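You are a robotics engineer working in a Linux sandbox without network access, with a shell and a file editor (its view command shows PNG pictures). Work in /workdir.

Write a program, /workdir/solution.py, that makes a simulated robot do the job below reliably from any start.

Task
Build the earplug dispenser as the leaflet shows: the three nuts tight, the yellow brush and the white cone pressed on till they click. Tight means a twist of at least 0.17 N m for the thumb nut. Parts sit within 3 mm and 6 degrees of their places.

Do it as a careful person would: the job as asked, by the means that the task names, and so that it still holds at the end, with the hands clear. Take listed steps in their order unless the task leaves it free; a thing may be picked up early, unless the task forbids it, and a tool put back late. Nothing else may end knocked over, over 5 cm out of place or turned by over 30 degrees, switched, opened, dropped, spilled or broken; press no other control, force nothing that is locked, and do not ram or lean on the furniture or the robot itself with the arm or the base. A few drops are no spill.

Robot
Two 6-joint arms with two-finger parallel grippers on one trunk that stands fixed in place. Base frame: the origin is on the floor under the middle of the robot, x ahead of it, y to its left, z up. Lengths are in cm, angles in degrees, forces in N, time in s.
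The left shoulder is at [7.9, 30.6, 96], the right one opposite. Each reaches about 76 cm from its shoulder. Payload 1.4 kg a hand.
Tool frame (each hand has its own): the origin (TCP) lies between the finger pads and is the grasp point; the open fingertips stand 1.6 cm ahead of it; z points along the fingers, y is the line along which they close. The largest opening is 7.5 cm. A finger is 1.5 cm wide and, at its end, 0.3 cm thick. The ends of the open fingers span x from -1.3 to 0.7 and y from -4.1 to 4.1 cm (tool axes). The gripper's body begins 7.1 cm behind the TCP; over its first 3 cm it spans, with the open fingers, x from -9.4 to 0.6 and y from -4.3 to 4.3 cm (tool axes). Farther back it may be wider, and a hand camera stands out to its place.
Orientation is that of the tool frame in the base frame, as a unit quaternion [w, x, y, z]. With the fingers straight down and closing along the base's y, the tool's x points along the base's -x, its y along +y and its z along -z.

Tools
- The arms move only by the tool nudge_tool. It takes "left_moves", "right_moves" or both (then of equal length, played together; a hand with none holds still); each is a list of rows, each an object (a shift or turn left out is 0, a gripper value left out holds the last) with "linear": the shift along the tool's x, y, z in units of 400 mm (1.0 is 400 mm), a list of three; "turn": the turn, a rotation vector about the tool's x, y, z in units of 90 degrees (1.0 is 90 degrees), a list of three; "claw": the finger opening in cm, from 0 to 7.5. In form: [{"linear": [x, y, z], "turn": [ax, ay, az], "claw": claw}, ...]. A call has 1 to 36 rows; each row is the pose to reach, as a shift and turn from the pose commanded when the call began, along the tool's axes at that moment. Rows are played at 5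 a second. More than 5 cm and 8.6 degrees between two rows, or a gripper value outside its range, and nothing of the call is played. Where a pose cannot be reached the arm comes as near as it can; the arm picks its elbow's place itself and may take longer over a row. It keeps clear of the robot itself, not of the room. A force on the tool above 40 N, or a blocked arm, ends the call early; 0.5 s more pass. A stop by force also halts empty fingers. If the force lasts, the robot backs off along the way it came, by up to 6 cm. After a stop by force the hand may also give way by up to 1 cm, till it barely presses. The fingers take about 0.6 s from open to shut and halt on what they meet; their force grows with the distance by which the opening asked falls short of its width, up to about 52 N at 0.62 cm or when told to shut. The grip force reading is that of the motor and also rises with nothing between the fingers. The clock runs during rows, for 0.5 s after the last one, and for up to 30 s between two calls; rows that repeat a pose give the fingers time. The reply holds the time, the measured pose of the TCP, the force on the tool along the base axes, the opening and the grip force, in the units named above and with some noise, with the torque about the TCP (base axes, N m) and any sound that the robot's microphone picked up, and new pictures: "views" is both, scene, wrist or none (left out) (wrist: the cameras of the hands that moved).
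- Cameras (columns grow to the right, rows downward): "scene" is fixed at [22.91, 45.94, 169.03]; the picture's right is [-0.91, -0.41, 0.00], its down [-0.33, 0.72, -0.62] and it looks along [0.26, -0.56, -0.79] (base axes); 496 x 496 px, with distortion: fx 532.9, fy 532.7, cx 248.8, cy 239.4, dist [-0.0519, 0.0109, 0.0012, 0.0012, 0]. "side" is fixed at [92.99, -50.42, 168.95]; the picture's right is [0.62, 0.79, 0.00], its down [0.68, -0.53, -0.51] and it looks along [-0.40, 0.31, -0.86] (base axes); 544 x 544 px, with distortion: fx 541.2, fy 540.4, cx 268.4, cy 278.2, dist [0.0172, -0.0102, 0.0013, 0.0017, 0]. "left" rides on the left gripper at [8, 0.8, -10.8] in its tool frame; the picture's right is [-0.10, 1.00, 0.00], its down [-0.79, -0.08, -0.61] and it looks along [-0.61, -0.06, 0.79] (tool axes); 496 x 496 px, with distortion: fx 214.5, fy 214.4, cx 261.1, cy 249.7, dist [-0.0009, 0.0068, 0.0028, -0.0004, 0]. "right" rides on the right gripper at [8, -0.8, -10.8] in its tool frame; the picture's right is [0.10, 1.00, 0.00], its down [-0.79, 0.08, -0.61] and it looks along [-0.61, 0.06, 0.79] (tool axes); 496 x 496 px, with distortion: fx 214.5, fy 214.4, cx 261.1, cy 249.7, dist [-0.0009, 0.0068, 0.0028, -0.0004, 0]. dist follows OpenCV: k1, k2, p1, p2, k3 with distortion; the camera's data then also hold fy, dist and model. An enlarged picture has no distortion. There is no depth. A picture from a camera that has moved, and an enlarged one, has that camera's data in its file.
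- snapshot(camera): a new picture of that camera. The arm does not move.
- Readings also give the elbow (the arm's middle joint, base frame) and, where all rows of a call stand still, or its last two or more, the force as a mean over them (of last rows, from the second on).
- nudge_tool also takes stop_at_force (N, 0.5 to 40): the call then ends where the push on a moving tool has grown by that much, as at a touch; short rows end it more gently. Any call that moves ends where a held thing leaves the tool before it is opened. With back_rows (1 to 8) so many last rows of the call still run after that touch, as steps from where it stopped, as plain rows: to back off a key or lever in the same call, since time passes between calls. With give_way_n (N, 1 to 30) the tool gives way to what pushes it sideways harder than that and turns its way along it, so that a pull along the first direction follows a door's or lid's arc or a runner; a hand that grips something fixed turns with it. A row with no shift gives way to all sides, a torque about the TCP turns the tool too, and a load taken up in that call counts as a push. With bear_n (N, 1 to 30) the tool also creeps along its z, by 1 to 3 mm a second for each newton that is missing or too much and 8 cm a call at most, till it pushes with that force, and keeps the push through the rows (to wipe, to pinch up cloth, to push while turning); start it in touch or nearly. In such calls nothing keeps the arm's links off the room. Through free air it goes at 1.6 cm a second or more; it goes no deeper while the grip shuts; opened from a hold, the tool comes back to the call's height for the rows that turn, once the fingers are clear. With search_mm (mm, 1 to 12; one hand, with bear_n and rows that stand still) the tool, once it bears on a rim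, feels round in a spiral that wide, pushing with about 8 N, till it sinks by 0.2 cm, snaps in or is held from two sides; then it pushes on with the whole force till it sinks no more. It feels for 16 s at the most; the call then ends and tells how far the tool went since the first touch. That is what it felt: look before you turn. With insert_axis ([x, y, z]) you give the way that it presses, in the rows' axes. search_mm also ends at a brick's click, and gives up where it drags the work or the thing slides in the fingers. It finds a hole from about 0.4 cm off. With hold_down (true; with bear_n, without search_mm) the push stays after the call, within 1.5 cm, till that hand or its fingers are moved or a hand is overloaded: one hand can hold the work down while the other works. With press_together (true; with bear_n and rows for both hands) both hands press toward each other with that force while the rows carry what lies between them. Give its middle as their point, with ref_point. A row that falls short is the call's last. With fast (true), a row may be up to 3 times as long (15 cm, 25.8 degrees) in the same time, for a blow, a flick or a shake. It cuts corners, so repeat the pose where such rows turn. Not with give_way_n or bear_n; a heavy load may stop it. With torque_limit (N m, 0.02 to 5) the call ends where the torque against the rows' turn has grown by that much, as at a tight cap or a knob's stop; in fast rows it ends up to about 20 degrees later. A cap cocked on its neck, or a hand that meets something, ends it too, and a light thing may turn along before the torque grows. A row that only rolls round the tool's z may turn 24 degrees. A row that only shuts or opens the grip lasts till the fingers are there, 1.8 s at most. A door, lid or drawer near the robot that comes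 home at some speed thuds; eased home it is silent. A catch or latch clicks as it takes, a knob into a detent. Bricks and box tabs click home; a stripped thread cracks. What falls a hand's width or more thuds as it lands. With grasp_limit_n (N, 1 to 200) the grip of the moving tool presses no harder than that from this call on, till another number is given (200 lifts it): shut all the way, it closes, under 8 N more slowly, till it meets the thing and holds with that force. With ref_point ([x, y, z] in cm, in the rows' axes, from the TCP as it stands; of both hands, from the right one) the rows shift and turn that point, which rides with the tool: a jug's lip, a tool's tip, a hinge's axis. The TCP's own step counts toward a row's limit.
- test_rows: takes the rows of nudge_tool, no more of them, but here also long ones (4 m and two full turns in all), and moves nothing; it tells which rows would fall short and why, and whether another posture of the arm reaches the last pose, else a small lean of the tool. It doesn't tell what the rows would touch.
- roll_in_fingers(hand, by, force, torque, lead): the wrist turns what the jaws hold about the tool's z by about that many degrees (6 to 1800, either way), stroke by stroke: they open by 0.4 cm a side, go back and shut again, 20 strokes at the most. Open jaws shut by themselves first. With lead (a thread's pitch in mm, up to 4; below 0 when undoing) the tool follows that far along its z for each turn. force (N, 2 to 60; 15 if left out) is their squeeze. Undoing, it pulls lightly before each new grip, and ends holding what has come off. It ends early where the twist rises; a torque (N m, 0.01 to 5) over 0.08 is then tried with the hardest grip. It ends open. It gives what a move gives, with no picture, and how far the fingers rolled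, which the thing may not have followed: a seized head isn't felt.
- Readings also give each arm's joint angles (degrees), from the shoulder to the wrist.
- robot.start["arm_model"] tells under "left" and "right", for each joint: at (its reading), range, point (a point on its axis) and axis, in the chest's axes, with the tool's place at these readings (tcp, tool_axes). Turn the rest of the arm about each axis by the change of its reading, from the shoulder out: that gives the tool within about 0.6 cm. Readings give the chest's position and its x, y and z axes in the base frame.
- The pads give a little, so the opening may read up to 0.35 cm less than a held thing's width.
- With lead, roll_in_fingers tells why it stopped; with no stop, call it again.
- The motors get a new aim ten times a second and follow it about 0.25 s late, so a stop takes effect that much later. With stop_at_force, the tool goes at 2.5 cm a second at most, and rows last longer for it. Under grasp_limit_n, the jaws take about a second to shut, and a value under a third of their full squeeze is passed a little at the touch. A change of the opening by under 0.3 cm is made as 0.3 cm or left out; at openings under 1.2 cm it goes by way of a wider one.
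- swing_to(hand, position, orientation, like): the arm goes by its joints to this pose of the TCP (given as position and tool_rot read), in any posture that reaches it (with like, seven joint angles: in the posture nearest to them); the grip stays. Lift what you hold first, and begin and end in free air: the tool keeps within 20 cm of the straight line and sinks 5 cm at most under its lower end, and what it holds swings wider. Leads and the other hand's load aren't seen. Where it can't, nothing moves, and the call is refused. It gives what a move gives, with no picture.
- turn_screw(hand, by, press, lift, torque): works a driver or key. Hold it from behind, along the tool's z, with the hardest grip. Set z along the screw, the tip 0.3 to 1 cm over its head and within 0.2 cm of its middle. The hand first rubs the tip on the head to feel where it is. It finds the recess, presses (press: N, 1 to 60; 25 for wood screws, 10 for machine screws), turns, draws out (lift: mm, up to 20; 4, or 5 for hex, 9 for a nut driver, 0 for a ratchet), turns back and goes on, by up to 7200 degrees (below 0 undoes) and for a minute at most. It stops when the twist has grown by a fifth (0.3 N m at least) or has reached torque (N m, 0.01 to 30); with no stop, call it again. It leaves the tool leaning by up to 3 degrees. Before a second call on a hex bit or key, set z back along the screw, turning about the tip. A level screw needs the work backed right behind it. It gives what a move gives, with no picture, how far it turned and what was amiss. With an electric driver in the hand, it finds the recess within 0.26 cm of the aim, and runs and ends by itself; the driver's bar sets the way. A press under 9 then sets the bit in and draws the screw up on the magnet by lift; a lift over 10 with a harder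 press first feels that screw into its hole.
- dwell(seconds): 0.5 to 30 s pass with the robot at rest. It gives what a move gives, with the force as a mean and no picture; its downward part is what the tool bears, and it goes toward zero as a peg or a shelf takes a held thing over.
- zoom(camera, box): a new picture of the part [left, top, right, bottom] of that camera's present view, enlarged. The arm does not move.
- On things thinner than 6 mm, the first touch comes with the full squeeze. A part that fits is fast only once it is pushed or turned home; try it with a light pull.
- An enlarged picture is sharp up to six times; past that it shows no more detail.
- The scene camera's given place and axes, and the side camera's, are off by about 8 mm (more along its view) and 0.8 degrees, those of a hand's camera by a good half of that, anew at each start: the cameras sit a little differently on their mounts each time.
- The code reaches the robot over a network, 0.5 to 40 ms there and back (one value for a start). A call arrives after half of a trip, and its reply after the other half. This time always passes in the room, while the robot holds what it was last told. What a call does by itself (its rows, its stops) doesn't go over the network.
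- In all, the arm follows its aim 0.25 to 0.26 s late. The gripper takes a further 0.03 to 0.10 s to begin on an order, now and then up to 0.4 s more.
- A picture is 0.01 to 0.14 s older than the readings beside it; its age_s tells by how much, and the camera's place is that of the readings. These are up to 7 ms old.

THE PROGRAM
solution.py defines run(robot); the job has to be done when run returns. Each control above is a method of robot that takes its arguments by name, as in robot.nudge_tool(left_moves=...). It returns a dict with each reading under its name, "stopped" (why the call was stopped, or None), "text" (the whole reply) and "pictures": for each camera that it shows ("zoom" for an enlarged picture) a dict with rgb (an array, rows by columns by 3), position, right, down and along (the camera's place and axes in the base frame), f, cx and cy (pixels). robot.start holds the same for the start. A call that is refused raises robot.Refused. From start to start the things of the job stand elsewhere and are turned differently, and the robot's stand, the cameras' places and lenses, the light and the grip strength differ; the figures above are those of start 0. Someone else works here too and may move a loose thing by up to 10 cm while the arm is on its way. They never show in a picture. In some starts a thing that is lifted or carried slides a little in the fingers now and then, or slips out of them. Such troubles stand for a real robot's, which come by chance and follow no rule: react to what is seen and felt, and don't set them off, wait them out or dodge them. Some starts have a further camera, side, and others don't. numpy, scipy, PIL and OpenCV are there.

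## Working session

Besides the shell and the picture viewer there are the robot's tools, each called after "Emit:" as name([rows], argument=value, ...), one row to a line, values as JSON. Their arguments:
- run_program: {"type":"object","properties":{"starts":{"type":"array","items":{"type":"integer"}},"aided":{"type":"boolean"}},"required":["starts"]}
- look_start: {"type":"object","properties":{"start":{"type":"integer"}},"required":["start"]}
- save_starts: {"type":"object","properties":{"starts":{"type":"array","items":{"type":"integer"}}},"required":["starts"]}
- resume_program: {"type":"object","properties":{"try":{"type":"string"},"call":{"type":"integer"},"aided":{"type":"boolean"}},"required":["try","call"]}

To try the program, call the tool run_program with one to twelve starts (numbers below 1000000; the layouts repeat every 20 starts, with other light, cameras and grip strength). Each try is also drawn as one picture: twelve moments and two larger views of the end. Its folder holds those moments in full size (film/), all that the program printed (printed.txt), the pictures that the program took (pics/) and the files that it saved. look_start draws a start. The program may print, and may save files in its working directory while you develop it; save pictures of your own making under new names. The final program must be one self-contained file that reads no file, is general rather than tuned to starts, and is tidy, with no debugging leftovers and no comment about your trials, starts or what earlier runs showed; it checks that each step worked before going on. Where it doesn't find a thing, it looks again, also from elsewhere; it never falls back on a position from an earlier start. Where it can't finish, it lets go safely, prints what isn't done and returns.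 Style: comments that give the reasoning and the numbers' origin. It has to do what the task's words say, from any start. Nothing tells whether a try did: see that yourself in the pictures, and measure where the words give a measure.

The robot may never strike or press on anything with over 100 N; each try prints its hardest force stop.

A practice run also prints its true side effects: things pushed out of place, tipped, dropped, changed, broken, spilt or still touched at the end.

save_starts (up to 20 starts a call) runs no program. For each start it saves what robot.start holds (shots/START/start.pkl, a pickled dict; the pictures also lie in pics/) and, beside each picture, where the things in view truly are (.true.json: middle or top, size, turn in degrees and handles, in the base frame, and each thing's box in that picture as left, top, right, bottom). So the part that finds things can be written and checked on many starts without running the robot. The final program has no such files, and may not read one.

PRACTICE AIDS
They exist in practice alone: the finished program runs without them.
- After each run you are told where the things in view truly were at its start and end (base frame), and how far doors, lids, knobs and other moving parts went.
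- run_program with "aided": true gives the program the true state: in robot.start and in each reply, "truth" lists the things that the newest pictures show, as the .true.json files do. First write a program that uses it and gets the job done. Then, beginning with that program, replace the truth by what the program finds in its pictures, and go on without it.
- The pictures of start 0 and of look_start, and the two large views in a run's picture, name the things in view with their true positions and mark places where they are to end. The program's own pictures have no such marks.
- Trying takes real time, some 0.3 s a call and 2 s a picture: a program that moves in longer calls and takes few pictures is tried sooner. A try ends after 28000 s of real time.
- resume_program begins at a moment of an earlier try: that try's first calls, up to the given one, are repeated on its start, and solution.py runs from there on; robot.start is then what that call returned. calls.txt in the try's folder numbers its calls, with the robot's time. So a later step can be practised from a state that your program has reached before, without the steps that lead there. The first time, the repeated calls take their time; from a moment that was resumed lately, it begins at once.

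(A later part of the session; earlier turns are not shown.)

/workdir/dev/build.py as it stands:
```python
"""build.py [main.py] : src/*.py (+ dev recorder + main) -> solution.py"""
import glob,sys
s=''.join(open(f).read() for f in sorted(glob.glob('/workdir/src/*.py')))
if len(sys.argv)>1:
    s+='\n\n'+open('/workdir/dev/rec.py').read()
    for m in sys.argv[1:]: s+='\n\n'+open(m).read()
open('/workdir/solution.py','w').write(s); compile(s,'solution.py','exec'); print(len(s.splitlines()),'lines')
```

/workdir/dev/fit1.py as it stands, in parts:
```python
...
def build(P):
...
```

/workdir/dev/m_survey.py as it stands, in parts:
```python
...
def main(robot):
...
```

Emit:
run_program(starts=[0,1,2,3,4,5,6,7,8,9,10,11], aided=true)

```text
start 0: the program ran to its end; ended at 47 s after 61 calls; force stops 0; side effects: none; picture: runs/010_start0/film.png
truly, at the start (base frame, cm): catch cup middle [46.5, 3.0, 76.4], turned -90.0 degrees; long sleeve middle [39.1, 12.1, 74.8], turned 90.0 degrees; long sleeve middle [41.6, 15.3, 77.3], turned -70.0 degrees; long sleeve middle [75.1, 17.4, 76.2], turned 20.0 degrees; axle plate middle [62.6, 7.0, 77.1], turned -90.0 degrees; glide ring middle [54.0, 20.5, 76.2], turned -90.0 degrees; dosing wheel middle [65.0, 20.0, 77.5], turned -90.0 degrees; short sleeve middle [40.7, -34.5, 75.5], turned -83.0 degrees; short sleeve middle [44.1, -27.0, 76.6], turned 16.0 degrees; short sleeve middle [50.5, -35.5, 76.6], turned -90.0 degrees; collar plate middle [62.6, -30.5, 76.0], turned -90.0 degrees; hopper tube middle [66.0, -52.2, 78.7], turned -2.0 degrees; hopper lid middle [55.0, -44.5, 76.6], turned -90.0 degrees; sign card middle [45.0, -6.5, 77.2], turned -90.0 degrees; thumb nut middle [40.5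, -15.0, 75.0], turned 94.0 degrees; thumb nut middle [48.0, -18.2, 75.9], turned -78.0 degrees
truly, at the end (base frame, cm): catch cup middle [46.5, 3.0, 76.4], turned -90.0 degrees; long sleeve middle [39.1, 12.1, 74.8], turned 90.0 degrees; long sleeve middle [41.6, 15.3, 77.3], turned -70.0 degrees; long sleeve middle [75.1, 17.4, 76.2], turned 20.0 degrees; axle plate middle [62.6, 7.0, 77.1], turned -90.0 degrees; glide ring middle [54.0, 20.5, 76.2], turned -90.0 degrees; dosing wheel middle [65.0, 20.0, 77.5], turned -90.0 degrees; short sleeve middle [40.7, -34.5, 75.5], turned -83.0 degrees; short sleeve middle [44.1, -27.0, 76.6], turned 16.0 degrees; short sleeve middle [50.5, -35.5, 76.6], turned -90.0 degrees; collar plate middle [62.6, -30.5, 76.0], turned -90.0 degrees; hopper tube middle [66.0, -52.2, 78.7], turned -2.0 degrees; hopper lid middle [55.0, -44.5, 76.6], turned -90.0 degrees; sign card middle [45.0, -6.5, 77.2], turned -90.0 degrees; thumb nut middle [40.5, -15.0, 75.0], turned 94.0 degrees; thumb nut middle [48.0, -18.2, 75.9], turned -78.0 degrees
 real 72 {'zoom': (44, 37), 'swing_to': (2, 1), 'nudge_tool': (15, 33)}

start 1: the program ran to its end; ended at 47 s after 61 calls; force stops 0; side effects: none; picture: runs/010_start1/film.png
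truly, at the start (base frame, cm): catch cup middle [46.5, 3.0, 76.4], turned -90.0 degrees; long sleeve middle [39.2, 23.7, 74.8], turned 87.0 degrees; long sleeve middle [41.8, 12.6, 77.3], turned 132.0 degrees; long sleeve middle [46.8, 25.0, 77.3], turned 133.0 degrees; axle plate middle [62.6, 7.0, 77.1], turned -90.0 degrees; glide ring middle [54.0, 20.5, 76.2], turned -90.0 degrees; dosing wheel middle [65.0, 20.0, 77.5], turned -90.0 degrees; short sleeve middle [50.5, -25.5, 76.6], turned -90.0 degrees; short sleeve middle [53.5, -35.2, 76.6], turned -178.0 degrees; short sleeve middle [50.5, -35.5, 76.6], turned -90.0 degrees; collar plate middle [62.6, -30.5, 76.0], turned -90.0 degrees; hopper tube middle [70.4, -46.0, 79.1], turned 105.0 degrees; hopper lid middle [54.4, -48.0, 76.6], turned 28.0 degrees; sign card middle [45.0, -6.5, 77.2], turned -90.0 degrees; thumb nut middle [74.7, -26.3, 74.8], turned 179.0 degrees; thumb nut middle [47.8, -21.3, 75.9], turned 115.0 degrees
truly, at the end (base frame, cm): catch cup middle [46.5, 3.0, 76.4], turned -90.0 degrees; long sleeve middle [39.2, 23.7, 74.8], turned 87.0 degrees; long sleeve middle [41.8, 12.6, 77.3], turned 132.0 degrees; long sleeve middle [46.8, 25.0, 77.3], turned 133.0 degrees; axle plate middle [62.6, 7.0, 77.1], turned -90.0 degrees; glide ring middle [54.0, 20.5, 76.2], turned -90.0 degrees; dosing wheel middle [65.0, 20.0, 77.5], turned -90.0 degrees; short sleeve middle [50.5, -25.5, 76.6], turned -90.0 degrees; short sleeve middle [53.5, -35.2, 76.6], turned -178.0 degrees; short sleeve middle [50.5, -35.5, 76.6], turned -90.0 degrees; collar plate middle [62.6, -30.5, 76.0], turned -90.0 degrees; hopper tube middle [70.4, -46.0, 79.1], turned 105.0 degrees; hopper lid middle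 [54.4, -48.0, 76.6], turned 28.0 degrees; sign card middle [45.0, -6.5, 77.2], turned -90.0 degrees; thumb nut middle [74.7, -26.3, 74.8], turned 179.0 degrees; thumb nut middle [47.8, -21.3, 75.9], turned 115.0 degrees
 real 105 {'zoom': (44, 66), 'swing_to': (2, 1), 'nudge_tool': (15, 37)}

start 2: the program ran to its end; ended at 47 s after 61 calls; force stops 0; side effects: none; picture: runs/010_start2/film.png
truly, at the start (base frame, cm): catch cup middle [46.5, 3.0, 76.4], turned -90.0 degrees; long sleeve middle [39.6, 15.8, 76.2], turned 37.0 degrees; long sleeve middle [72.6, 25.1, 76.2], turned -119.0 degrees; long sleeve middle [48.1, -12.5, 77.3], turned -51.0 degrees; axle plate middle [62.6, 7.0, 77.1], turned -90.0 degrees; glide ring middle [54.0, 20.5, 76.2], turned -90.0 degrees; dosing wheel middle [65.0, 20.0, 77.5], turned -90.0 degrees; short sleeve middle [39.2, -18.5, 74.8], turned 86.0 degrees; short sleeve middle [48.7, -32.6, 76.6], turned 6.0 degrees; short sleeve middle [50.5, -35.5, 76.6], turned -90.0 degrees; collar plate middle [62.6, -30.5, 76.0], turned -90.0 degrees; hopper tube middle [75.6, -41.4, 78.0], turned -30.0 degrees; hopper lid middle [50.4, -53.3, 76.1], turned -144.0 degrees; sign card middle [45.0, -6.5, 77.2], turned -90.0 degrees; thumb nut middle [47.8, -23.8, 75.9], turned -176.0 degrees; thumb nut middle [74.5, -26.3, 74.8], turned 156.0 degrees
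truly, at the end (base frame, cm): catch cup middle [46.5, 3.0, 76.4], turned -90.0 degrees; long sleeve middle [39.6, 15.8, 76.2], turned 37.0 degrees; long sleeve middle [72.6, 25.1, 76.2], turned -119.0 degrees; long sleeve middle [48.1, -12.5, 77.3], turned -51.0 degrees; axle plate middle [62.6, 7.0, 77.1], turned -90.0 degrees; glide ring middle [54.0, 20.5, 76.2], turned -90.0 degrees; dosing wheel middle [65.0, 20.0, 77.5], turned -90.0 degrees; short sleeve middle [39.2, -18.5, 74.8], turned 86.0 degrees; short sleeve middle [48.7, -32.6, 76.6], turned 6.0 degrees; short sleeve middle [50.5, -35.5, 76.6], turned -90.0 degrees; collar plate middle [62.6, -30.5, 76.0], turned -90.0 degrees; hopper tube middle [75.6, -41.4, 78.0], turned -30.0 degrees; hopper lid middle [50.4, -53.3, 76.1], turned -144.0 degrees; sign card middle [45.0, -6.5, 77.2], turned -90.0 degrees; thumb nut middle [47.8, -23.8, 75.9], turned -176.0 degrees; thumb nut middle [74.5, -26.3, 74.8], turned 156.0 degrees
 real 99 {'zoom': (44, 60), 'swing_to': (2, 1), 'nudge_tool': (15, 36)}

start 3: the program ran to its end; ended at 47 s after 61 calls; force stops 0; side effects: none; picture: runs/010_start3/film.png
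truly, at the start (base frame, cm): catch cup middle [46.5, -2.0, 76.4], turned -90.0 degrees; long sleeve middle [46.2, 24.9, 76.2], turned -94.0 degrees; long sleeve middle [63.9, 22.7, 76.2], turned 31.0 degrees; long sleeve middle [48.0, -15.3, 77.3], turned -32.0 degrees; axle plate middle [62.6, 2.0, 77.1], turned -90.0 degrees; glide ring middle [54.0, 15.5, 76.2], turned -90.0 degrees; dosing wheel middle [65.0, 15.0, 77.5], turned -90.0 degrees; short sleeve middle [74.4, -35.3, 75.5], turned 21.0 degrees; short sleeve middle [43.1, -25.0, 76.6], turned 132.0 degrees; short sleeve middle [50.5, -40.5, 76.6], turned -90.0 degrees; collar plate middle [62.6, -35.5, 76.0], turned -90.0 degrees; hopper tube middle [70.8, -55.8, 78.6], turned -6.0 degrees; hopper lid middle [43.6, -57.0, 76.2], turned -116.0 degrees; sign card middle [45.0, -11.5, 77.2], turned -90.0 degrees; thumb nut middle [47.0, -29.3, 75.9], turned 59.0 degrees; thumb nut middle [39.1, -19.5, 75.2], turned 85.0 degrees
truly, at the end (base frame, cm): catch cup middle [46.5, -2.0, 76.4], turned -90.0 degrees; long sleeve middle [46.2, 24.9, 76.2], turned -94.0 degrees; long sleeve middle [63.9, 22.7, 76.2], turned 31.0 degrees; long sleeve middle [48.0, -15.3, 77.3], turned -32.0 degrees; axle plate middle [62.6, 2.0, 77.1], turned -90.0 degrees; glide ring middle [54.0, 15.5, 76.2], turned -90.0 degrees; dosing wheel middle [65.0, 15.0, 77.5], turned -90.0 degrees; short sleeve middle [74.4, -35.3, 75.5], turned 21.0 degrees; short sleeve middle [43.1, -25.0, 76.6], turned 132.0 degrees; short sleeve middle [50.5, -40.5, 76.6], turned -90.0 degrees; collar plate middle [62.6, -35.5, 76.0], turned -90.0 degrees; hopper tube middle [70.8, -55.8, 78.6], turned -6.0 degrees; hopper lid middle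 [43.6, -57.0, 76.2], turned -116.0 degrees; sign card middle [45.0, -11.5, 77.2], turned -90.0 degrees; thumb nut middle [47.0, -29.3, 75.9], turned 59.0 degrees; thumb nut middle [39.1, -19.5, 75.2], turned 85.0 degrees
 real 79 {'zoom': (44, 44), 'swing_to': (2, 1), 'nudge_tool': (15, 33)}

start 4: the program ran to its end; ended at 46 s after 61 calls; force stops 0; side effects: none; picture: runs/010_start4/film.png
truly, at the start (base frame, cm): catch cup middle [46.5, 3.0, 76.4], turned -90.0 degrees; long sleeve middle [39.9, 10.1, 76.2], turned 110.0 degrees; long sleeve middle [56.0, 30.1, 76.2], turned -64.0 degrees; long sleeve middle [41.6, 19.8, 77.3], turned 67.0 degrees; axle plate middle [62.6, 7.0, 77.1], turned -90.0 degrees; glide ring middle [54.0, 20.5, 76.2], turned -90.0 degrees; dosing wheel middle [65.0, 20.0, 77.5], turned -90.0 degrees; short sleeve middle [41.6, -18.0, 76.6], turned -112.0 degrees; short sleeve middle [46.1, -20.0, 76.6], turned -28.0 degrees; short sleeve middle [48.5, -36.4, 76.6], turned 110.0 degrees; collar plate middle [62.6, -30.5, 76.0], turned -90.0 degrees; hopper tube middle [72.0, -50.7, 78.6], turned -87.0 degrees; hopper lid middle [57.0, -44.6, 76.6], turned 106.0 degrees; sign card middle [45.0, -6.5, 77.2], turned -90.0 degrees; thumb nut middle [45.7, -14.3, 75.9], turned -96.0 degrees; thumb nut middle [42.4, -24.6, 75.9], turned -66.0 degrees
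truly, at the end (base frame, cm): catch cup middle [46.5, 3.0, 76.4], turned -90.0 degrees; long sleeve middle [39.9, 10.1, 76.2], turned 110.0 degrees; long sleeve middle [56.0, 30.1, 76.2], turned -64.0 degrees; long sleeve middle [41.6, 19.8, 77.3], turned 67.0 degrees; axle plate middle [62.6, 7.0, 77.1], turned -90.0 degrees; glide ring middle [54.0, 20.5, 76.2], turned -90.0 degrees; dosing wheel middle [65.0, 20.0, 77.5], turned -90.0 degrees; short sleeve middle [41.6, -18.0, 76.6], turned -112.0 degrees; short sleeve middle [46.1, -20.0, 76.6], turned -28.0 degrees; short sleeve middle [48.5, -36.4, 76.6], turned 110.0 degrees; collar plate middle [62.6, -30.5, 76.0], turned -90.0 degrees; hopper tube middle [72.0, -50.7, 78.6], turned -87.0 degrees; hopper lid middle [57.0, -44.6, 76.6], turned 106.0 degrees; sign card middle [45.0, -6.5, 77.2], turned -90.0 degrees; thumb nut middle [45.7, -14.3, 75.9], turned -96.0 degrees; thumb nut middle [42.4, -24.6, 75.9], turned -66.0 degrees
 real 100 {'zoom': (44, 60), 'swing_to': (2, 1), 'nudge_tool': (15, 37)}

start 5: the program ran to its end; ended at 46 s after 61 calls; force stops 0; side effects: none; picture: runs/010_start5/film.png
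truly, at the start (base frame, cm): catch cup middle [46.5, 3.0, 76.4], turned -90.0 degrees; long sleeve middle [41.9, 19.8, 77.3], turned -143.0 degrees; long sleeve middle [40.4, 15.2, 76.2], turned -178.0 degrees; long sleeve middle [41.0, 29.7, 76.2], turned -51.0 degrees; axle plate middle [62.6, 7.0, 77.1], turned -90.0 degrees; glide ring middle [54.0, 20.5, 76.2], turned -90.0 degrees; dosing wheel middle [65.0, 20.0, 77.5], turned -90.0 degrees; short sleeve middle [74.0, -21.7, 75.5], turned -6.0 degrees; short sleeve middle [45.9, -31.6, 76.6], turned 22.0 degrees; short sleeve middle [50.5, -35.5, 76.6], turned -90.0 degrees; collar plate middle [62.6, -30.5, 76.0], turned -90.0 degrees; hopper tube middle [61.9, -49.3, 79.1], turned -149.0 degrees; hopper lid middle [41.6, -52.8, 76.1], turned -26.0 degrees; sign card middle [45.0, -6.5, 77.2], turned -90.0 degrees; thumb nut middle [40.5, -17.6, 75.2], turned 116.0 degrees; thumb nut middle [40.5, -28.6, 75.0], turned -15.0 degrees
truly, at the end (base frame, cm): catch cup middle [46.5, 3.0, 76.4], turned -90.0 degrees; long sleeve middle [41.9, 19.8, 77.3], turned -143.0 degrees; long sleeve middle [40.4, 15.2, 76.2], turned -178.0 degrees; long sleeve middle [41.0, 29.7, 76.2], turned -51.0 degrees; axle plate middle [62.6, 7.0, 77.1], turned -90.0 degrees; glide ring middle [54.0, 20.5, 76.2], turned -90.0 degrees; dosing wheel middle [65.0, 20.0, 77.5], turned -90.0 degrees; short sleeve middle [74.0, -21.7, 75.5], turned -6.0 degrees; short sleeve middle [45.9, -31.6, 76.6], turned 22.0 degrees; short sleeve middle [50.5, -35.5, 76.6], turned -90.0 degrees; collar plate middle [62.6, -30.5, 76.0], turned -90.0 degrees; hopper tube middle [61.9, -49.3, 79.1], turned -149.0 degrees; hopper lid middle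 [41.6, -52.8, 76.1], turned -26.0 degrees; sign card middle [45.0, -6.5, 77.2], turned -90.0 degrees; thumb nut middle [40.5, -17.6, 75.2], turned 116.0 degrees; thumb nut middle [40.5, -28.6, 75.0], turned -15.0 degrees
 real 78 {'zoom': (44, 42), 'swing_to': (2, 1), 'nudge_tool': (15, 34)}

start 6: the program ran to its end; ended at 48 s after 61 calls; force stops 0; side effects: none; picture: runs/010_start6/film.png
truly, at the start (base frame, cm): catch cup middle [31.5, -12.0, 76.4], turned -90.0 degrees; long sleeve middle [28.5, 15.0, 76.2], turned -92.0 degrees; long sleeve middle [40.8, 12.0, 76.2], turned -136.0 degrees; long sleeve middle [32.1, 16.6, 76.2], turned -86.0 degrees; axle plate middle [47.6, -8.0, 77.1], turned -90.0 degrees; glide ring middle [39.0, 5.5, 76.2], turned -90.0 degrees; dosing wheel middle [50.0, 5.0, 77.5], turned -90.0 degrees; short sleeve middle [24.7, -45.4, 74.8], turned 97.0 degrees; short sleeve middle [59.2, -34.6, 75.5], turned 23.0 degrees; short sleeve middle [35.5, -50.5, 76.6], turned -90.0 degrees; collar plate middle [47.6, -45.5, 76.0], turned -90.0 degrees; hopper tube middle [51.9, -64.1, 79.1], turned -66.0 degrees; hopper lid middle [40.0, -59.5, 76.6], turned -90.0 degrees; sign card middle [30.0, -21.5, 77.2], turned -90.0 degrees; thumb nut middle [25.5, -40.8, 75.1], turned -155.0 degrees; thumb nut middle [31.5, -43.0, 75.9], turned 135.0 degrees
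truly, at the end (base frame, cm): catch cup middle [31.5, -12.0, 76.4], turned -90.0 degrees; long sleeve middle [28.5, 15.0, 76.2], turned -92.0 degrees; long sleeve middle [40.8, 12.0, 76.2], turned -136.0 degrees; long sleeve middle [32.1, 16.6, 76.2], turned -86.0 degrees; axle plate middle [47.6, -8.0, 77.1], turned -90.0 degrees; glide ring middle [39.0, 5.5, 76.2], turned -90.0 degrees; dosing wheel middle [50.0, 5.0, 77.5], turned -90.0 degrees; short sleeve middle [24.7, -45.4, 74.8], turned 97.0 degrees; short sleeve middle [59.2, -34.6, 75.5], turned 23.0 degrees; short sleeve middle [35.5, -50.5, 76.6], turned -90.0 degrees; collar plate middle [47.6, -45.5, 76.0], turned -90.0 degrees; hopper tube middle [51.9, -64.1, 79.1], turned -66.0 degrees; hopper lid middle [40.0, -59.5, 76.6], turned -90.0 degrees; sign card middle [30.0, -21.5, 77.2], turned -90.0 degrees; thumb nut middle [25.5, -40.8, 75.1], turned -155.0 degrees; thumb nut middle [31.5, -43.0, 75.9], turned 135.0 degrees
 real 103 {'zoom': (44, 59), 'swing_to': (2, 1), 'nudge_tool': (15, 41)}

start 7: the program ran to its end; ended at 48 s after 61 calls; force stops 0; side effects: none; picture: runs/010_start7/film.png
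truly, at the start (base frame, cm): catch cup middle [46.5, 3.0, 76.4], turned -90.0 degrees; long sleeve middle [43.9, 16.5, 77.3], turned 154.0 degrees; long sleeve middle [55.7, 29.2, 76.2], turned 88.0 degrees; long sleeve middle [48.4, 27.7, 76.2], turned -44.0 degrees; axle plate middle [62.6, 7.0, 77.1], turned -90.0 degrees; glide ring middle [54.0, 20.5, 76.2], turned -90.0 degrees; dosing wheel middle [65.0, 20.0, 77.5], turned -90.0 degrees; short sleeve middle [45.7, -13.5, 76.6], turned -107.0 degrees; short sleeve middle [48.6, -30.9, 76.6], turned 86.0 degrees; short sleeve middle [50.5, -35.5, 76.6], turned -90.0 degrees; collar plate middle [62.6, -30.5, 76.0], turned -90.0 degrees; hopper tube middle [75.4, -46.6, 78.5], turned 85.0 degrees; hopper lid middle [55.1, -47.1, 76.6], turned -151.0 degrees; sign card middle [45.0, -6.5, 77.2], turned -90.0 degrees; thumb nut middle [42.2, -31.0, 75.9], turned -50.0 degrees; thumb nut middle [40.1, -20.4, 75.2], turned 93.0 degrees
truly, at the end (base frame, cm): catch cup middle [46.5, 3.0, 76.4], turned -90.0 degrees; long sleeve middle [43.9, 16.5, 77.3], turned 154.0 degrees; long sleeve middle [55.7, 29.2, 76.2], turned 88.0 degrees; long sleeve middle [48.4, 27.7, 76.2], turned -44.0 degrees; axle plate middle [62.6, 7.0, 77.1], turned -90.0 degrees; glide ring middle [54.0, 20.5, 76.2], turned -90.0 degrees; dosing wheel middle [65.0, 20.0, 77.5], turned -90.0 degrees; short sleeve middle [45.7, -13.5, 76.6], turned -107.0 degrees; short sleeve middle [48.6, -30.9, 76.6], turned 86.0 degrees; short sleeve middle [50.5, -35.5, 76.6], turned -90.0 degrees; collar plate middle [62.6, -30.5, 76.0], turned -90.0 degrees; hopper tube middle [75.4, -46.6, 78.5], turned 85.0 degrees; hopper lid middle [55.1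, -47.1, 76.6], turned -151.0 degrees; sign card middle [45.0, -6.5, 77.2], turned -90.0 degrees; thumb nut middle [42.2, -31.0, 75.9], turned -50.0 degrees; thumb nut middle [40.1, -20.4, 75.2], turned 93.0 degrees
 real 85 {'zoom': (44, 47), 'swing_to': (2, 1), 'nudge_tool': (15, 36)}

start 8: the program ran to its end; ended at 48 s after 61 calls; force stops 0; side effects: none; picture: runs/010_start8/film.png
truly, at the start (base frame, cm): catch cup middle [46.5, 3.0, 76.4], turned -90.0 degrees; long sleeve middle [60.1, 31.1, 76.2], turned -108.0 degrees; long sleeve middle [50.6, 31.5, 76.2], turned -86.0 degrees; long sleeve middle [40.0, 17.7, 76.2], turned 73.0 degrees; axle plate middle [62.6, 7.0, 77.1], turned -90.0 degrees; glide ring middle [54.0, 20.5, 76.2], turned -90.0 degrees; dosing wheel middle [65.0, 20.0, 77.5], turned -90.0 degrees; short sleeve middle [50.5, -25.5, 76.6], turned -90.0 degrees; short sleeve middle [50.5, -30.5, 76.6], turned -90.0 degrees; short sleeve middle [50.5, -35.5, 76.6], turned -90.0 degrees; collar plate middle [62.6, -30.5, 76.0], turned -90.0 degrees; hopper tube middle [69.8, -44.5, 79.1], turned -90.0 degrees; hopper lid middle [55.0, -44.5, 76.6], turned -90.0 degrees; sign card middle [45.0, -6.5, 77.2], turned -90.0 degrees; thumb nut middle [42.3, -21.4, 75.9], turned -150.0 degrees; thumb nut middle [43.6, -28.7, 75.9], turned -13.0 degrees
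truly, at the end (base frame, cm): catch cup middle [46.5, 3.0, 76.4], turned -90.0 degrees; long sleeve middle [60.1, 31.1, 76.2], turned -108.0 degrees; long sleeve middle [50.6, 31.5, 76.2], turned -86.0 degrees; long sleeve middle [40.0, 17.7, 76.2], turned 73.0 degrees; axle plate middle [62.6, 7.0, 77.1], turned -90.0 degrees; glide ring middle [54.0, 20.5, 76.2], turned -90.0 degrees; dosing wheel middle [65.0, 20.0, 77.5], turned -90.0 degrees; short sleeve middle [50.5, -25.5, 76.6], turned -90.0 degrees; short sleeve middle [50.5, -30.5, 76.6], turned -90.0 degrees; short sleeve middle [50.5, -35.5, 76.6], turned -90.0 degrees; collar plate middle [62.6, -30.5, 76.0], turned -90.0 degrees; hopper tube middle [69.8, -44.5, 79.1], turned -90.0 degrees; hopper lid middle [55.0, -44.5, 76.6], turned -90.0 degrees; sign card middle [45.0, -6.5, 77.2], turned -90.0 degrees; thumb nut middle [42.3, -21.4, 75.9], turned -150.0 degrees; thumb nut middle [43.6, -28.7, 75.9], turned -13.0 degrees
 real 102 {'zoom': (44, 60), 'swing_to': (2, 1), 'nudge_tool': (15, 39)}

start 9: the program ran to its end; ended at 47 s after 61 calls; force stops 0; side effects: none; picture: runs/010_start9/film.png
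truly, at the start (base frame, cm): catch cup middle [31.5, -12.0, 76.4], turned -90.0 degrees; long sleeve middle [32.2, 12.6, 76.2], turned -161.0 degrees; long sleeve middle [27.5, -18.7, 77.3], turned 52.0 degrees; long sleeve middle [35.4, 12.7, 76.2], turned 177.0 degrees; axle plate middle [47.6, -8.0, 77.1], turned -90.0 degrees; glide ring middle [39.0, 5.5, 76.2], turned -90.0 degrees; dosing wheel middle [50.0, 5.0, 77.5], turned -90.0 degrees; short sleeve middle [29.7, -28.7, 76.6], turned -2.0 degrees; short sleeve middle [31.1, -46.4, 76.6], turned -57.0 degrees; short sleeve middle [23.9, -50.9, 74.8], turned 87.0 degrees; collar plate middle [47.6, -45.5, 76.0], turned -90.0 degrees; hopper tube middle [60.7, -59.2, 78.5], turned -27.0 degrees; hopper lid middle [40.0, -59.5, 76.6], turned -90.0 degrees; sign card middle [30.0, -21.5, 77.2], turned -90.0 degrees; thumb nut middle [24.2, -29.8, 74.8], turned -109.0 degrees; thumb nut middle [26.7, -45.3, 75.9], turned -66.0 degrees
truly, at the end (base frame, cm): catch cup middle [31.5, -12.0, 76.4], turned -90.0 degrees; long sleeve middle [32.2, 12.6, 76.2], turned -161.0 degrees; long sleeve middle [27.5, -18.7, 77.3], turned 52.0 degrees; long sleeve middle [35.4, 12.7, 76.2], turned 177.0 degrees; axle plate middle [47.6, -8.0, 77.1], turned -90.0 degrees; glide ring middle [39.0, 5.5, 76.2], turned -90.0 degrees; dosing wheel middle [50.0, 5.0, 77.5], turned -90.0 degrees; short sleeve middle [29.7, -28.7, 76.6], turned -2.0 degrees; short sleeve middle [31.1, -46.4, 76.6], turned -57.0 degrees; short sleeve middle [23.9, -50.9, 74.8], turned 87.0 degrees; collar plate middle [47.6, -45.5, 76.0], turned -90.0 degrees; hopper tube middle [60.7, -59.2, 78.5], turned -27.0 degrees; hopper lid middle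 [40.0, -59.5, 76.6], turned -90.0 degrees; sign card middle [30.0, -21.5, 77.2], turned -90.0 degrees; thumb nut middle [24.2, -29.8, 74.8], turned -109.0 degrees; thumb nut middle [26.7, -45.3, 75.9], turned -66.0 degrees
 real 73 {'zoom': (44, 36), 'swing_to': (2, 1), 'nudge_tool': (15, 35)}

start 10: the program ran to its end; ended at 50 s after 61 calls; force stops 0; side effects: none; picture: runs/010_start10/film.png
truly, at the start (base frame, cm): catch cup middle [46.5, 3.0, 76.4], turned -90.0 degrees; long sleeve middle [74.0, 22.2, 76.2], turned 69.0 degrees; long sleeve middle [56.1, 28.4, 74.8], turned -4.0 degrees; long sleeve middle [44.4, 22.5, 77.3], turned -78.0 degrees; axle plate middle [62.6, 7.0, 77.1], turned -90.0 degrees; glide ring middle [54.0, 20.5, 76.2], turned -90.0 degrees; dosing wheel middle [65.0, 20.0, 77.5], turned -90.0 degrees; short sleeve middle [47.0, -23.5, 76.6], turned 23.0 degrees; short sleeve middle [43.5, -26.1, 76.6], turned -112.0 degrees; short sleeve middle [50.5, -35.5, 76.6], turned -90.0 degrees; collar plate middle [62.6, -30.5, 76.0], turned -90.0 degrees; hopper tube middle [69.7, -48.5, 78.9], turned 66.0 degrees; hopper lid middle [55.0, -44.5, 76.6], turned -90.0 degrees; sign card middle [45.0, -6.5, 77.2], turned -90.0 degrees; thumb nut middle [43.5, -19.3, 75.9], turned -123.0 degrees; thumb nut middle [44.8, -30.5, 75.9], turned -90.0 degrees
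truly, at the end (base frame, cm): catch cup middle [46.5, 3.0, 76.4], turned -90.0 degrees; long sleeve middle [74.0, 22.2, 76.2], turned 69.0 degrees; long sleeve middle [56.1, 28.4, 74.8], turned -4.0 degrees; long sleeve middle [44.4, 22.5, 77.3], turned -78.0 degrees; axle plate middle [62.6, 7.0, 77.1], turned -90.0 degrees; glide ring middle [54.0, 20.5, 76.2], turned -90.0 degrees; dosing wheel middle [65.0, 20.0, 77.5], turned -90.0 degrees; short sleeve middle [47.0, -23.5, 76.6], turned 23.0 degrees; short sleeve middle [43.5, -26.1, 76.6], turned -112.0 degrees; short sleeve middle [50.5, -35.5, 76.6], turned -90.0 degrees; collar plate middle [62.6, -30.5, 76.0], turned -90.0 degrees; hopper tube middle [69.7, -48.5, 78.9], turned 66.0 degrees; hopper lid middle [55.0, -44.5, 76.6], turned -90.0 degrees; sign card middle [45.0, -6.5, 77.2], turned -90.0 degrees; thumb nut middle [43.5, -19.3, 75.9], turned -123.0 degrees; thumb nut middle [44.8, -30.5, 75.9], turned -90.0 degrees
 real 106 {'zoom': (44, 64), 'swing_to': (2, 1), 'nudge_tool': (15, 40)}

start 11: the program ran to its end; ended at 47 s after 61 calls; force stops 0; side effects: none; picture: runs/010_start11/film.png
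truly, at the start (base frame, cm): catch cup middle [46.5, 3.0, 76.4], turned -90.0 degrees; long sleeve middle [47.1, 28.3, 76.2], turned 22.0 degrees; long sleeve middle [47.5, -13.2, 77.3], turned -90.0 degrees; long sleeve middle [39.3, 10.8, 76.2], turned 177.0 degrees; axle plate middle [62.6, 7.0, 77.1], turned -90.0 degrees; glide ring middle [54.0, 20.5, 76.2], turned -90.0 degrees; dosing wheel middle [65.0, 20.0, 77.5], turned -90.0 degrees; short sleeve middle [46.2, -18.7, 76.6], turned -126.0 degrees; short sleeve middle [73.1, -34.9, 75.5], turned 25.0 degrees; short sleeve middle [50.5, -35.5, 76.6], turned -90.0 degrees; collar plate middle [62.6, -30.5, 76.0], turned -90.0 degrees; hopper tube middle [75.5, -46.3, 78.5], turned -73.0 degrees; hopper lid middle [48.3, -53.6, 76.0], turned -32.0 degrees; sign card middle [45.0, -6.5, 77.2], turned -90.0 degrees; thumb nut middle [44.5, -23.5, 75.9], turned -59.0 degrees; thumb nut middle [40.5, -34.5, 75.1], turned 96.0 degrees
truly, at the end (base frame, cm): catch cup middle [46.5, 3.0, 76.4], turned -90.0 degrees; long sleeve middle [47.1, 28.3, 76.2], turned 22.0 degrees; long sleeve middle [47.5, -13.2, 77.3], turned -90.0 degrees; long sleeve middle [39.3, 10.8, 76.2], turned 177.0 degrees; axle plate middle [62.6, 7.0, 77.1], turned -90.0 degrees; glide ring middle [54.0, 20.5, 76.2], turned -90.0 degrees; dosing wheel middle [65.0, 20.0, 77.5], turned -90.0 degrees; short sleeve middle [46.2, -18.7, 76.6], turned -126.0 degrees; short sleeve middle [73.1, -34.9, 75.5], turned 25.0 degrees; short sleeve middle [50.5, -35.5, 76.6], turned -90.0 degrees; collar plate middle [62.6, -30.5, 76.0], turned -90.0 degrees; hopper tube middle [75.5, -46.3, 78.5], turned -73.0 degrees; hopper lid middle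 [48.3, -53.6, 76.0], turned -32.0 degrees; sign card middle [45.0, -6.5, 77.2], turned -90.0 degrees; thumb nut middle [44.5, -23.5, 75.9], turned -59.0 degrees; thumb nut middle [40.5, -34.5, 75.1], turned 96.0 degrees
 real 104 {'zoom': (44, 62), 'swing_to': (2, 1), 'nudge_tool': (15, 39)}
```

```bash
cd /workdir
rm -rf runs/010_*/pics runs/009_*/pics
```

```text
(no output)
```

Emit:
run_program(starts=[12,13,14,15,16,17,18,19], aided=true)

```text
start 12: the program ran to its end; ended at 47 s after 61 calls; force stops 0; side effects: none; picture: runs/011_start12/film.png
truly, at the start (base frame, cm): catch cup middle [46.5, 3.0, 76.4], turned -90.0 degrees; long sleeve middle [47.3, 28.5, 76.2], turned 116.0 degrees; long sleeve middle [52.7, 29.3, 76.2], turned -65.0 degrees; long sleeve middle [43.3, 19.1, 77.3], turned 56.0 degrees; axle plate middle [62.6, 7.0, 77.1], turned -90.0 degrees; glide ring middle [54.0, 20.5, 76.2], turned -90.0 degrees; dosing wheel middle [65.0, 20.0, 77.5], turned -90.0 degrees; short sleeve middle [44.1, -20.4, 76.6], turned -129.0 degrees; short sleeve middle [44.4, -31.2, 76.6], turned -45.0 degrees; short sleeve middle [50.5, -35.5, 76.6], turned -90.0 degrees; collar plate middle [62.6, -30.5, 76.0], turned -90.0 degrees; hopper tube middle [75.2, -46.0, 78.6], turned -90.0 degrees; hopper lid middle [55.3, -52.0, 76.2], turned 99.0 degrees; sign card middle [45.0, -6.5, 77.2], turned -90.0 degrees; thumb nut middle [43.8, -13.6, 75.9], turned -85.0 degrees; thumb nut middle [40.5, -35.5, 75.2], turned 83.0 degrees
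truly, at the end (base frame, cm): catch cup middle [46.5, 3.0, 76.4], turned -90.0 degrees; long sleeve middle [47.3, 28.5, 76.2], turned 116.0 degrees; long sleeve middle [52.7, 29.3, 76.2], turned -65.0 degrees; long sleeve middle [43.3, 19.1, 77.3], turned 56.0 degrees; axle plate middle [62.6, 7.0, 77.1], turned -90.0 degrees; glide ring middle [54.0, 20.5, 76.2], turned -90.0 degrees; dosing wheel middle [65.0, 20.0, 77.5], turned -90.0 degrees; short sleeve middle [44.1, -20.4, 76.6], turned -129.0 degrees; short sleeve middle [44.4, -31.2, 76.6], turned -45.0 degrees; short sleeve middle [50.5, -35.5, 76.6], turned -90.0 degrees; collar plate middle [62.6, -30.5, 76.0], turned -90.0 degrees; hopper tube middle [75.2, -46.0, 78.6], turned -90.0 degrees; hopper lid middle [55.3, -52.0, 76.2], turned 99.0 degrees; sign card middle [45.0, -6.5, 77.2], turned -90.0 degrees; thumb nut middle [43.8, -13.6, 75.9], turned -85.0 degrees; thumb nut middle [40.5, -35.5, 75.2], turned 83.0 degrees
 real 130 {'zoom': (44, 81), 'swing_to': (2, 2), 'nudge_tool': (15, 47)}

start 13: the program ran to its end; ended at 46 s after 61 calls; force stops 0; side effects: none; picture: runs/011_start13/film.png
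truly, at the start (base frame, cm): catch cup middle [46.5, 3.0, 76.4], turned -90.0 degrees; long sleeve middle [46.6, 31.3, 76.2], turned 45.0 degrees; long sleeve middle [47.9, -6.5, 77.3], turned 36.0 degrees; long sleeve middle [40.7, 30.5, 76.2], turned -150.0 degrees; axle plate middle [62.6, 7.0, 77.1], turned -90.0 degrees; glide ring middle [54.0, 20.5, 76.2], turned -90.0 degrees; dosing wheel middle [65.0, 20.0, 77.5], turned -90.0 degrees; short sleeve middle [47.2, -31.6, 76.6], turned -50.0 degrees; short sleeve middle [50.5, -30.5, 76.6], turned -90.0 degrees; short sleeve middle [50.5, -35.5, 76.6], turned -90.0 degrees; collar plate middle [62.6, -30.5, 76.0], turned -90.0 degrees; hopper tube middle [72.4, -52.2, 78.6], turned 116.0 degrees; hopper lid middle [55.0, -44.5, 76.6], turned -90.0 degrees; sign card middle [45.0, -6.5, 77.2], turned -90.0 degrees; thumb nut middle [46.1, -13.6, 75.9], turned 38.0 degrees; thumb nut middle [74.5, -21.7, 74.8], turned 101.0 degrees
truly, at the end (base frame, cm): catch cup middle [46.5, 3.0, 76.4], turned -90.0 degrees; long sleeve middle [46.6, 31.3, 76.2], turned 45.0 degrees; long sleeve middle [47.9, -6.5, 77.3], turned 36.0 degrees; long sleeve middle [40.7, 30.5, 76.2], turned -150.0 degrees; axle plate middle [62.6, 7.0, 77.1], turned -90.0 degrees; glide ring middle [54.0, 20.5, 76.2], turned -90.0 degrees; dosing wheel middle [65.0, 20.0, 77.5], turned -90.0 degrees; short sleeve middle [47.2, -31.6, 76.6], turned -50.0 degrees; short sleeve middle [50.5, -30.5, 76.6], turned -90.0 degrees; short sleeve middle [50.5, -35.5, 76.6], turned -90.0 degrees; collar plate middle [62.6, -30.5, 76.0], turned -90.0 degrees; hopper tube middle [72.4, -52.2, 78.6], turned 116.0 degrees; hopper lid middle [55.0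, -44.5, 76.6], turned -90.0 degrees; sign card middle [45.0, -6.5, 77.2], turned -90.0 degrees; thumb nut middle [46.1, -13.6, 75.9], turned 38.0 degrees; thumb nut middle [74.5, -21.7, 74.8], turned 101.0 degrees
 real 128 {'zoom': (44, 77), 'swing_to': (2, 2), 'nudge_tool': (15, 48)}

start 14: the program ran to its end; ended at 46 s after 61 calls; force stops 0; side effects: none; picture: runs/011_start14/film.png
truly, at the start (base frame, cm): catch cup middle [46.5, 3.0, 76.4], turned -90.0 degrees; long sleeve middle [46.8, 24.8, 77.3], turned -82.0 degrees; long sleeve middle [43.7, 28.4, 74.8], turned 178.0 degrees; long sleeve middle [39.9, 22.5, 76.2], turned -8.0 degrees; axle plate middle [62.6, 7.0, 77.1], turned -90.0 degrees; glide ring middle [54.0, 20.5, 76.2], turned -90.0 degrees; dosing wheel middle [65.0, 20.0, 77.5], turned -90.0 degrees; short sleeve middle [50.5, -25.5, 76.6], turned -90.0 degrees; short sleeve middle [74.8, -34.1, 75.5], turned -108.0 degrees; short sleeve middle [54.0, -36.4, 76.6], turned -17.0 degrees; collar plate middle [62.6, -30.5, 76.0], turned -90.0 degrees; hopper tube middle [67.9, -46.5, 79.1], turned -59.0 degrees; hopper lid middle [49.2, -51.0, 76.4], turned -71.0 degrees; sign card middle [45.0, -6.5, 77.2], turned -90.0 degrees; thumb nut middle [45.9, -21.4, 75.9], turned -30.0 degrees; thumb nut middle [40.0, -21.6, 75.2], turned 90.0 degrees
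truly, at the end (base frame, cm): catch cup middle [46.5, 3.0, 76.4], turned -90.0 degrees; long sleeve middle [46.8, 24.8, 77.3], turned -82.0 degrees; long sleeve middle [43.7, 28.4, 74.8], turned 178.0 degrees; long sleeve middle [39.9, 22.5, 76.2], turned -8.0 degrees; axle plate middle [62.6, 7.0, 77.1], turned -90.0 degrees; glide ring middle [54.0, 20.5, 76.2], turned -90.0 degrees; dosing wheel middle [65.0, 20.0, 77.5], turned -90.0 degrees; short sleeve middle [50.5, -25.5, 76.6], turned -90.0 degrees; short sleeve middle [74.8, -34.1, 75.5], turned -108.0 degrees; short sleeve middle [54.0, -36.4, 76.6], turned -17.0 degrees; collar plate middle [62.6, -30.5, 76.0], turned -90.0 degrees; hopper tube middle [67.9, -46.5, 79.1], turned -59.0 degrees; hopper lid middle [49.2, -51.0, 76.4], turned -71.0 degrees; sign card middle [45.0, -6.5, 77.2], turned -90.0 degrees; thumb nut middle [45.9, -21.4, 75.9], turned -30.0 degrees; thumb nut middle [40.0, -21.6, 75.2], turned 90.0 degrees
 real 115 {'zoom': (44, 67), 'swing_to': (2, 2), 'nudge_tool': (15, 46)}

start 15: the program ran to its end; ended at 45 s after 61 calls; force stops 0; side effects: none; picture: runs/011_start15/film.png
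truly, at the start (base frame, cm): catch cup middle [46.5, -2.0, 76.4], turned -90.0 degrees; long sleeve middle [47.6, -8.6, 77.3], turned -125.0 degrees; long sleeve middle [48.2, 25.0, 76.2], turned 167.0 degrees; long sleeve middle [42.1, 19.2, 77.3], turned 33.0 degrees; axle plate middle [62.6, 2.0, 77.1], turned -90.0 degrees; glide ring middle [54.0, 15.5, 76.2], turned -90.0 degrees; dosing wheel middle [65.0, 15.0, 77.5], turned -90.0 degrees; short sleeve middle [74.8, -22.1, 75.5], turned -104.0 degrees; short sleeve middle [47.0, -19.4, 76.6], turned -20.0 degrees; short sleeve middle [50.5, -40.5, 76.6], turned -90.0 degrees; collar plate middle [62.6, -35.5, 76.0], turned -90.0 degrees; hopper tube middle [75.7, -47.3, 78.5], turned 166.0 degrees; hopper lid middle [56.4, -54.0, 76.6], turned 0.0 degrees; sign card middle [45.0, -11.5, 77.2], turned -90.0 degrees; thumb nut middle [45.7, -24.3, 75.9], turned 43.0 degrees; thumb nut middle [44.8, -35.5, 75.9], turned -90.0 degrees
truly, at the end (base frame, cm): catch cup middle [46.5, -2.0, 76.4], turned -90.0 degrees; long sleeve middle [47.6, -8.6, 77.3], turned -125.0 degrees; long sleeve middle [48.2, 25.0, 76.2], turned 167.0 degrees; long sleeve middle [42.1, 19.2, 77.3], turned 33.0 degrees; axle plate middle [62.6, 2.0, 77.1], turned -90.0 degrees; glide ring middle [54.0, 15.5, 76.2], turned -90.0 degrees; dosing wheel middle [65.0, 15.0, 77.5], turned -90.0 degrees; short sleeve middle [74.8, -22.1, 75.5], turned -104.0 degrees; short sleeve middle [47.0, -19.4, 76.6], turned -20.0 degrees; short sleeve middle [50.5, -40.5, 76.6], turned -90.0 degrees; collar plate middle [62.6, -35.5, 76.0], turned -90.0 degrees; hopper tube middle [75.7, -47.3, 78.5], turned 166.0 degrees; hopper lid middle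 [56.4, -54.0, 76.6], turned 0.0 degrees; sign card middle [45.0, -11.5, 77.2], turned -90.0 degrees; thumb nut middle [45.7, -24.3, 75.9], turned 43.0 degrees; thumb nut middle [44.8, -35.5, 75.9], turned -90.0 degrees
 real 117 {'zoom': (44, 68), 'swing_to': (2, 2), 'nudge_tool': (15, 47)}

start 16: the program ran to its end; ended at 47 s after 61 calls; force stops 0; side effects: none; picture: runs/011_start16/film.png
truly, at the start (base frame, cm): catch cup middle [46.5, -2.0, 76.4], turned -90.0 degrees; long sleeve middle [65.3, 24.7, 76.2], turned 140.0 degrees; long sleeve middle [73.5, 19.5, 76.2], turned 176.0 degrees; long sleeve middle [55.2, 25.8, 76.2], turned -156.0 degrees; axle plate middle [62.6, 2.0, 77.1], turned -90.0 degrees; glide ring middle [54.0, 15.5, 76.2], turned -90.0 degrees; dosing wheel middle [65.0, 15.0, 77.5], turned -90.0 degrees; short sleeve middle [44.5, -19.2, 76.6], turned 176.0 degrees; short sleeve middle [40.5, -29.9, 75.5], turned -145.0 degrees; short sleeve middle [53.4, -41.0, 76.6], turned 47.0 degrees; collar plate middle [62.6, -35.5, 76.0], turned -90.0 degrees; hopper tube middle [67.2, -54.0, 79.1], turned -65.0 degrees; hopper lid middle [55.0, -49.5, 76.6], turned -90.0 degrees; sign card middle [45.0, -11.5, 77.2], turned -90.0 degrees; thumb nut middle [40.5, -24.1, 75.1], turned 107.0 degrees; thumb nut middle [40.3, -33.4, 75.0], turned -90.0 degrees
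truly, at the end (base frame, cm): catch cup middle [46.5, -2.0, 76.4], turned -90.0 degrees; long sleeve middle [65.3, 24.7, 76.2], turned 140.0 degrees; long sleeve middle [73.5, 19.5, 76.2], turned 176.0 degrees; long sleeve middle [55.2, 25.8, 76.2], turned -156.0 degrees; axle plate middle [62.6, 2.0, 77.1], turned -90.0 degrees; glide ring middle [54.0, 15.5, 76.2], turned -90.0 degrees; dosing wheel middle [65.0, 15.0, 77.5], turned -90.0 degrees; short sleeve middle [44.5, -19.2, 76.6], turned 176.0 degrees; short sleeve middle [40.5, -29.9, 75.5], turned -145.0 degrees; short sleeve middle [53.4, -41.0, 76.6], turned 47.0 degrees; collar plate middle [62.6, -35.5, 76.0], turned -90.0 degrees; hopper tube middle [67.2, -54.0, 79.1], turned -65.0 degrees; hopper lid middle [55.0, -49.5, 76.6], turned -90.0 degrees; sign card middle [45.0, -11.5, 77.2], turned -90.0 degrees; thumb nut middle [40.5, -24.1, 75.1], turned 107.0 degrees; thumb nut middle [40.3, -33.4, 75.0], turned -90.0 degrees
 real 137 {'zoom': (44, 83), 'swing_to': (2, 2), 'nudge_tool': (15, 52)}

start 17: the program ran to its end; ended at 48 s after 61 calls; force stops 0; side effects: none; picture: runs/011_start17/film.png
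truly, at the start (base frame, cm): catch cup middle [46.5, 3.0, 76.4], turned -90.0 degrees; long sleeve middle [44.4, 12.1, 77.3], turned 133.0 degrees; long sleeve middle [52.6, 30.4, 76.2], turned -72.0 degrees; long sleeve middle [47.9, -6.6, 77.3], turned 7.0 degrees; axle plate middle [62.6, 7.0, 77.1], turned -90.0 degrees; glide ring middle [54.0, 20.5, 76.2], turned -90.0 degrees; dosing wheel middle [65.0, 20.0, 77.5], turned -90.0 degrees; short sleeve middle [47.2, -13.7, 76.6], turned 144.0 degrees; short sleeve middle [39.1, -25.8, 74.8], turned 86.0 degrees; short sleeve middle [50.5, -35.5, 76.6], turned -90.0 degrees; collar plate middle [62.6, -30.5, 76.0], turned -90.0 degrees; hopper tube middle [68.0, -47.6, 79.1], turned 2.0 degrees; hopper lid middle [53.6, -53.5, 76.0], turned -178.0 degrees; sign card middle [45.0, -6.5, 77.2], turned -90.0 degrees; thumb nut middle [40.5, -12.4, 75.2], turned -106.0 degrees; thumb nut middle [44.8, -30.5, 75.9], turned -90.0 degrees
truly, at the end (base frame, cm): catch cup middle [46.5, 3.0, 76.4], turned -90.0 degrees; long sleeve middle [44.4, 12.1, 77.3], turned 133.0 degrees; long sleeve middle [52.6, 30.4, 76.2], turned -72.0 degrees; long sleeve middle [47.9, -6.6, 77.3], turned 7.0 degrees; axle plate middle [62.6, 7.0, 77.1], turned -90.0 degrees; glide ring middle [54.0, 20.5, 76.2], turned -90.0 degrees; dosing wheel middle [65.0, 20.0, 77.5], turned -90.0 degrees; short sleeve middle [47.2, -13.7, 76.6], turned 144.0 degrees; short sleeve middle [39.1, -25.8, 74.8], turned 86.0 degrees; short sleeve middle [50.5, -35.5, 76.6], turned -90.0 degrees; collar plate middle [62.6, -30.5, 76.0], turned -90.0 degrees; hopper tube middle [68.0, -47.6, 79.1], turned 2.0 degrees; hopper lid middle [53.6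, -53.5, 76.0], turned -178.0 degrees; sign card middle [45.0, -6.5, 77.2], turned -90.0 degrees; thumb nut middle [40.5, -12.4, 75.2], turned -106.0 degrees; thumb nut middle [44.8, -30.5, 75.9], turned -90.0 degrees
 real 119 {'zoom': (44, 70), 'swing_to': (2, 2), 'nudge_tool': (15, 46)}

start 18: the program ran to its end; ended at 49 s after 61 calls; force stops 0; side effects: none; picture: runs/011_start18/film.png
truly, at the start (base frame, cm): catch cup middle [31.5, -12.0, 76.4], turned -90.0 degrees; long sleeve middle [58.0, 7.3, 76.2], turned 127.0 degrees; long sleeve middle [34.4, 14.4, 76.2], turned -128.0 degrees; long sleeve middle [25.8, 11.7, 76.2], turned -49.0 degrees; axle plate middle [47.6, -8.0, 77.1], turned -90.0 degrees; glide ring middle [39.0, 5.5, 76.2], turned -90.0 degrees; dosing wheel middle [50.0, 5.0, 77.5], turned -90.0 degrees; short sleeve middle [59.1, -48.9, 75.5], turned 83.0 degrees; short sleeve middle [58.7, -35.0, 75.5], turned -106.0 degrees; short sleeve middle [35.5, -50.5, 76.6], turned -90.0 degrees; collar plate middle [47.6, -45.5, 76.0], turned -90.0 degrees; hopper tube middle [58.5, -63.3, 78.6], turned -46.0 degrees; hopper lid middle [31.6, -59.6, 76.6], turned 21.0 degrees; sign card middle [30.0, -21.5, 77.2], turned -90.0 degrees; thumb nut middle [28.0, -46.2, 75.9], turned 61.0 degrees; thumb nut middle [59.4, -38.8, 74.8], turned 63.0 degrees
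truly, at the end (base frame, cm): catch cup middle [31.5, -12.0, 76.4], turned -90.0 degrees; long sleeve middle [58.0, 7.3, 76.2], turned 127.0 degrees; long sleeve middle [34.4, 14.4, 76.2], turned -128.0 degrees; long sleeve middle [25.8, 11.7, 76.2], turned -49.0 degrees; axle plate middle [47.6, -8.0, 77.1], turned -90.0 degrees; glide ring middle [39.0, 5.5, 76.2], turned -90.0 degrees; dosing wheel middle [50.0, 5.0, 77.5], turned -90.0 degrees; short sleeve middle [59.1, -48.9, 75.5], turned 83.0 degrees; short sleeve middle [58.7, -35.0, 75.5], turned -106.0 degrees; short sleeve middle [35.5, -50.5, 76.6], turned -90.0 degrees; collar plate middle [47.6, -45.5, 76.0], turned -90.0 degrees; hopper tube middle [58.5, -63.3, 78.6], turned -46.0 degrees; hopper lid middle [31.6, -59.6, 76.6], turned 21.0 degrees; sign card middle [30.0, -21.5, 77.2], turned -90.0 degrees; thumb nut middle [28.0, -46.2, 75.9], turned 61.0 degrees; thumb nut middle [59.4, -38.8, 74.8], turned 63.0 degrees
 real 135 {'zoom': (44, 81), 'swing_to': (2, 2), 'nudge_tool': (15, 52)}

start 19: the program ran to its end; ended at 48 s after 61 calls; force stops 0; side effects: none; picture: runs/011_start19/film.png
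truly, at the start (base frame, cm): catch cup middle [46.5, 3.0, 76.4], turned -90.0 degrees; long sleeve middle [40.0, 11.4, 76.2], turned -80.0 degrees; long sleeve middle [59.5, 30.7, 76.2], turned -52.0 degrees; long sleeve middle [67.8, 29.1, 76.2], turned 72.0 degrees; axle plate middle [62.6, 7.0, 77.1], turned -90.0 degrees; glide ring middle [54.0, 20.5, 76.2], turned -90.0 degrees; dosing wheel middle [65.0, 20.0, 77.5], turned -90.0 degrees; short sleeve middle [47.3, -14.8, 76.6], turned 116.0 degrees; short sleeve middle [46.2, -19.9, 76.6], turned 8.0 degrees; short sleeve middle [53.6, -35.7, 76.6], turned -113.0 degrees; collar plate middle [62.6, -30.5, 76.0], turned -90.0 degrees; hopper tube middle [66.4, -51.3, 78.9], turned -49.0 degrees; hopper lid middle [55.0, -44.5, 76.6], turned -90.0 degrees; sign card middle [45.0, -6.5, 77.2], turned -90.0 degrees; thumb nut middle [39.8, -18.5, 74.8], turned 165.0 degrees; thumb nut middle [74.0, -31.3, 74.8], turned 6.0 degrees
truly, at the end (base frame, cm): catch cup middle [46.5, 3.0, 76.4], turned -90.0 degrees; long sleeve middle [40.0, 11.4, 76.2], turned -80.0 degrees; long sleeve middle [59.5, 30.7, 76.2], turned -52.0 degrees; long sleeve middle [67.8, 29.1, 76.2], turned 72.0 degrees; axle plate middle [62.6, 7.0, 77.1], turned -90.0 degrees; glide ring middle [54.0, 20.5, 76.2], turned -90.0 degrees; dosing wheel middle [65.0, 20.0, 77.5], turned -90.0 degrees; short sleeve middle [47.3, -14.8, 76.6], turned 116.0 degrees; short sleeve middle [46.2, -19.9, 76.6], turned 8.0 degrees; short sleeve middle [53.6, -35.7, 76.6], turned -113.0 degrees; collar plate middle [62.6, -30.5, 76.0], turned -90.0 degrees; hopper tube middle [66.4, -51.3, 78.9], turned -49.0 degrees; hopper lid middle [55.0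, -44.5, 76.6], turned -90.0 degrees; sign card middle [45.0, -6.5, 77.2], turned -90.0 degrees; thumb nut middle [39.8, -18.5, 74.8], turned 165.0 degrees; thumb nut middle [74.0, -31.3, 74.8], turned 6.0 degrees
 real 117 {'zoom': (44, 67), 'swing_to': (2, 2), 'nudge_tool': (15, 48)}
```

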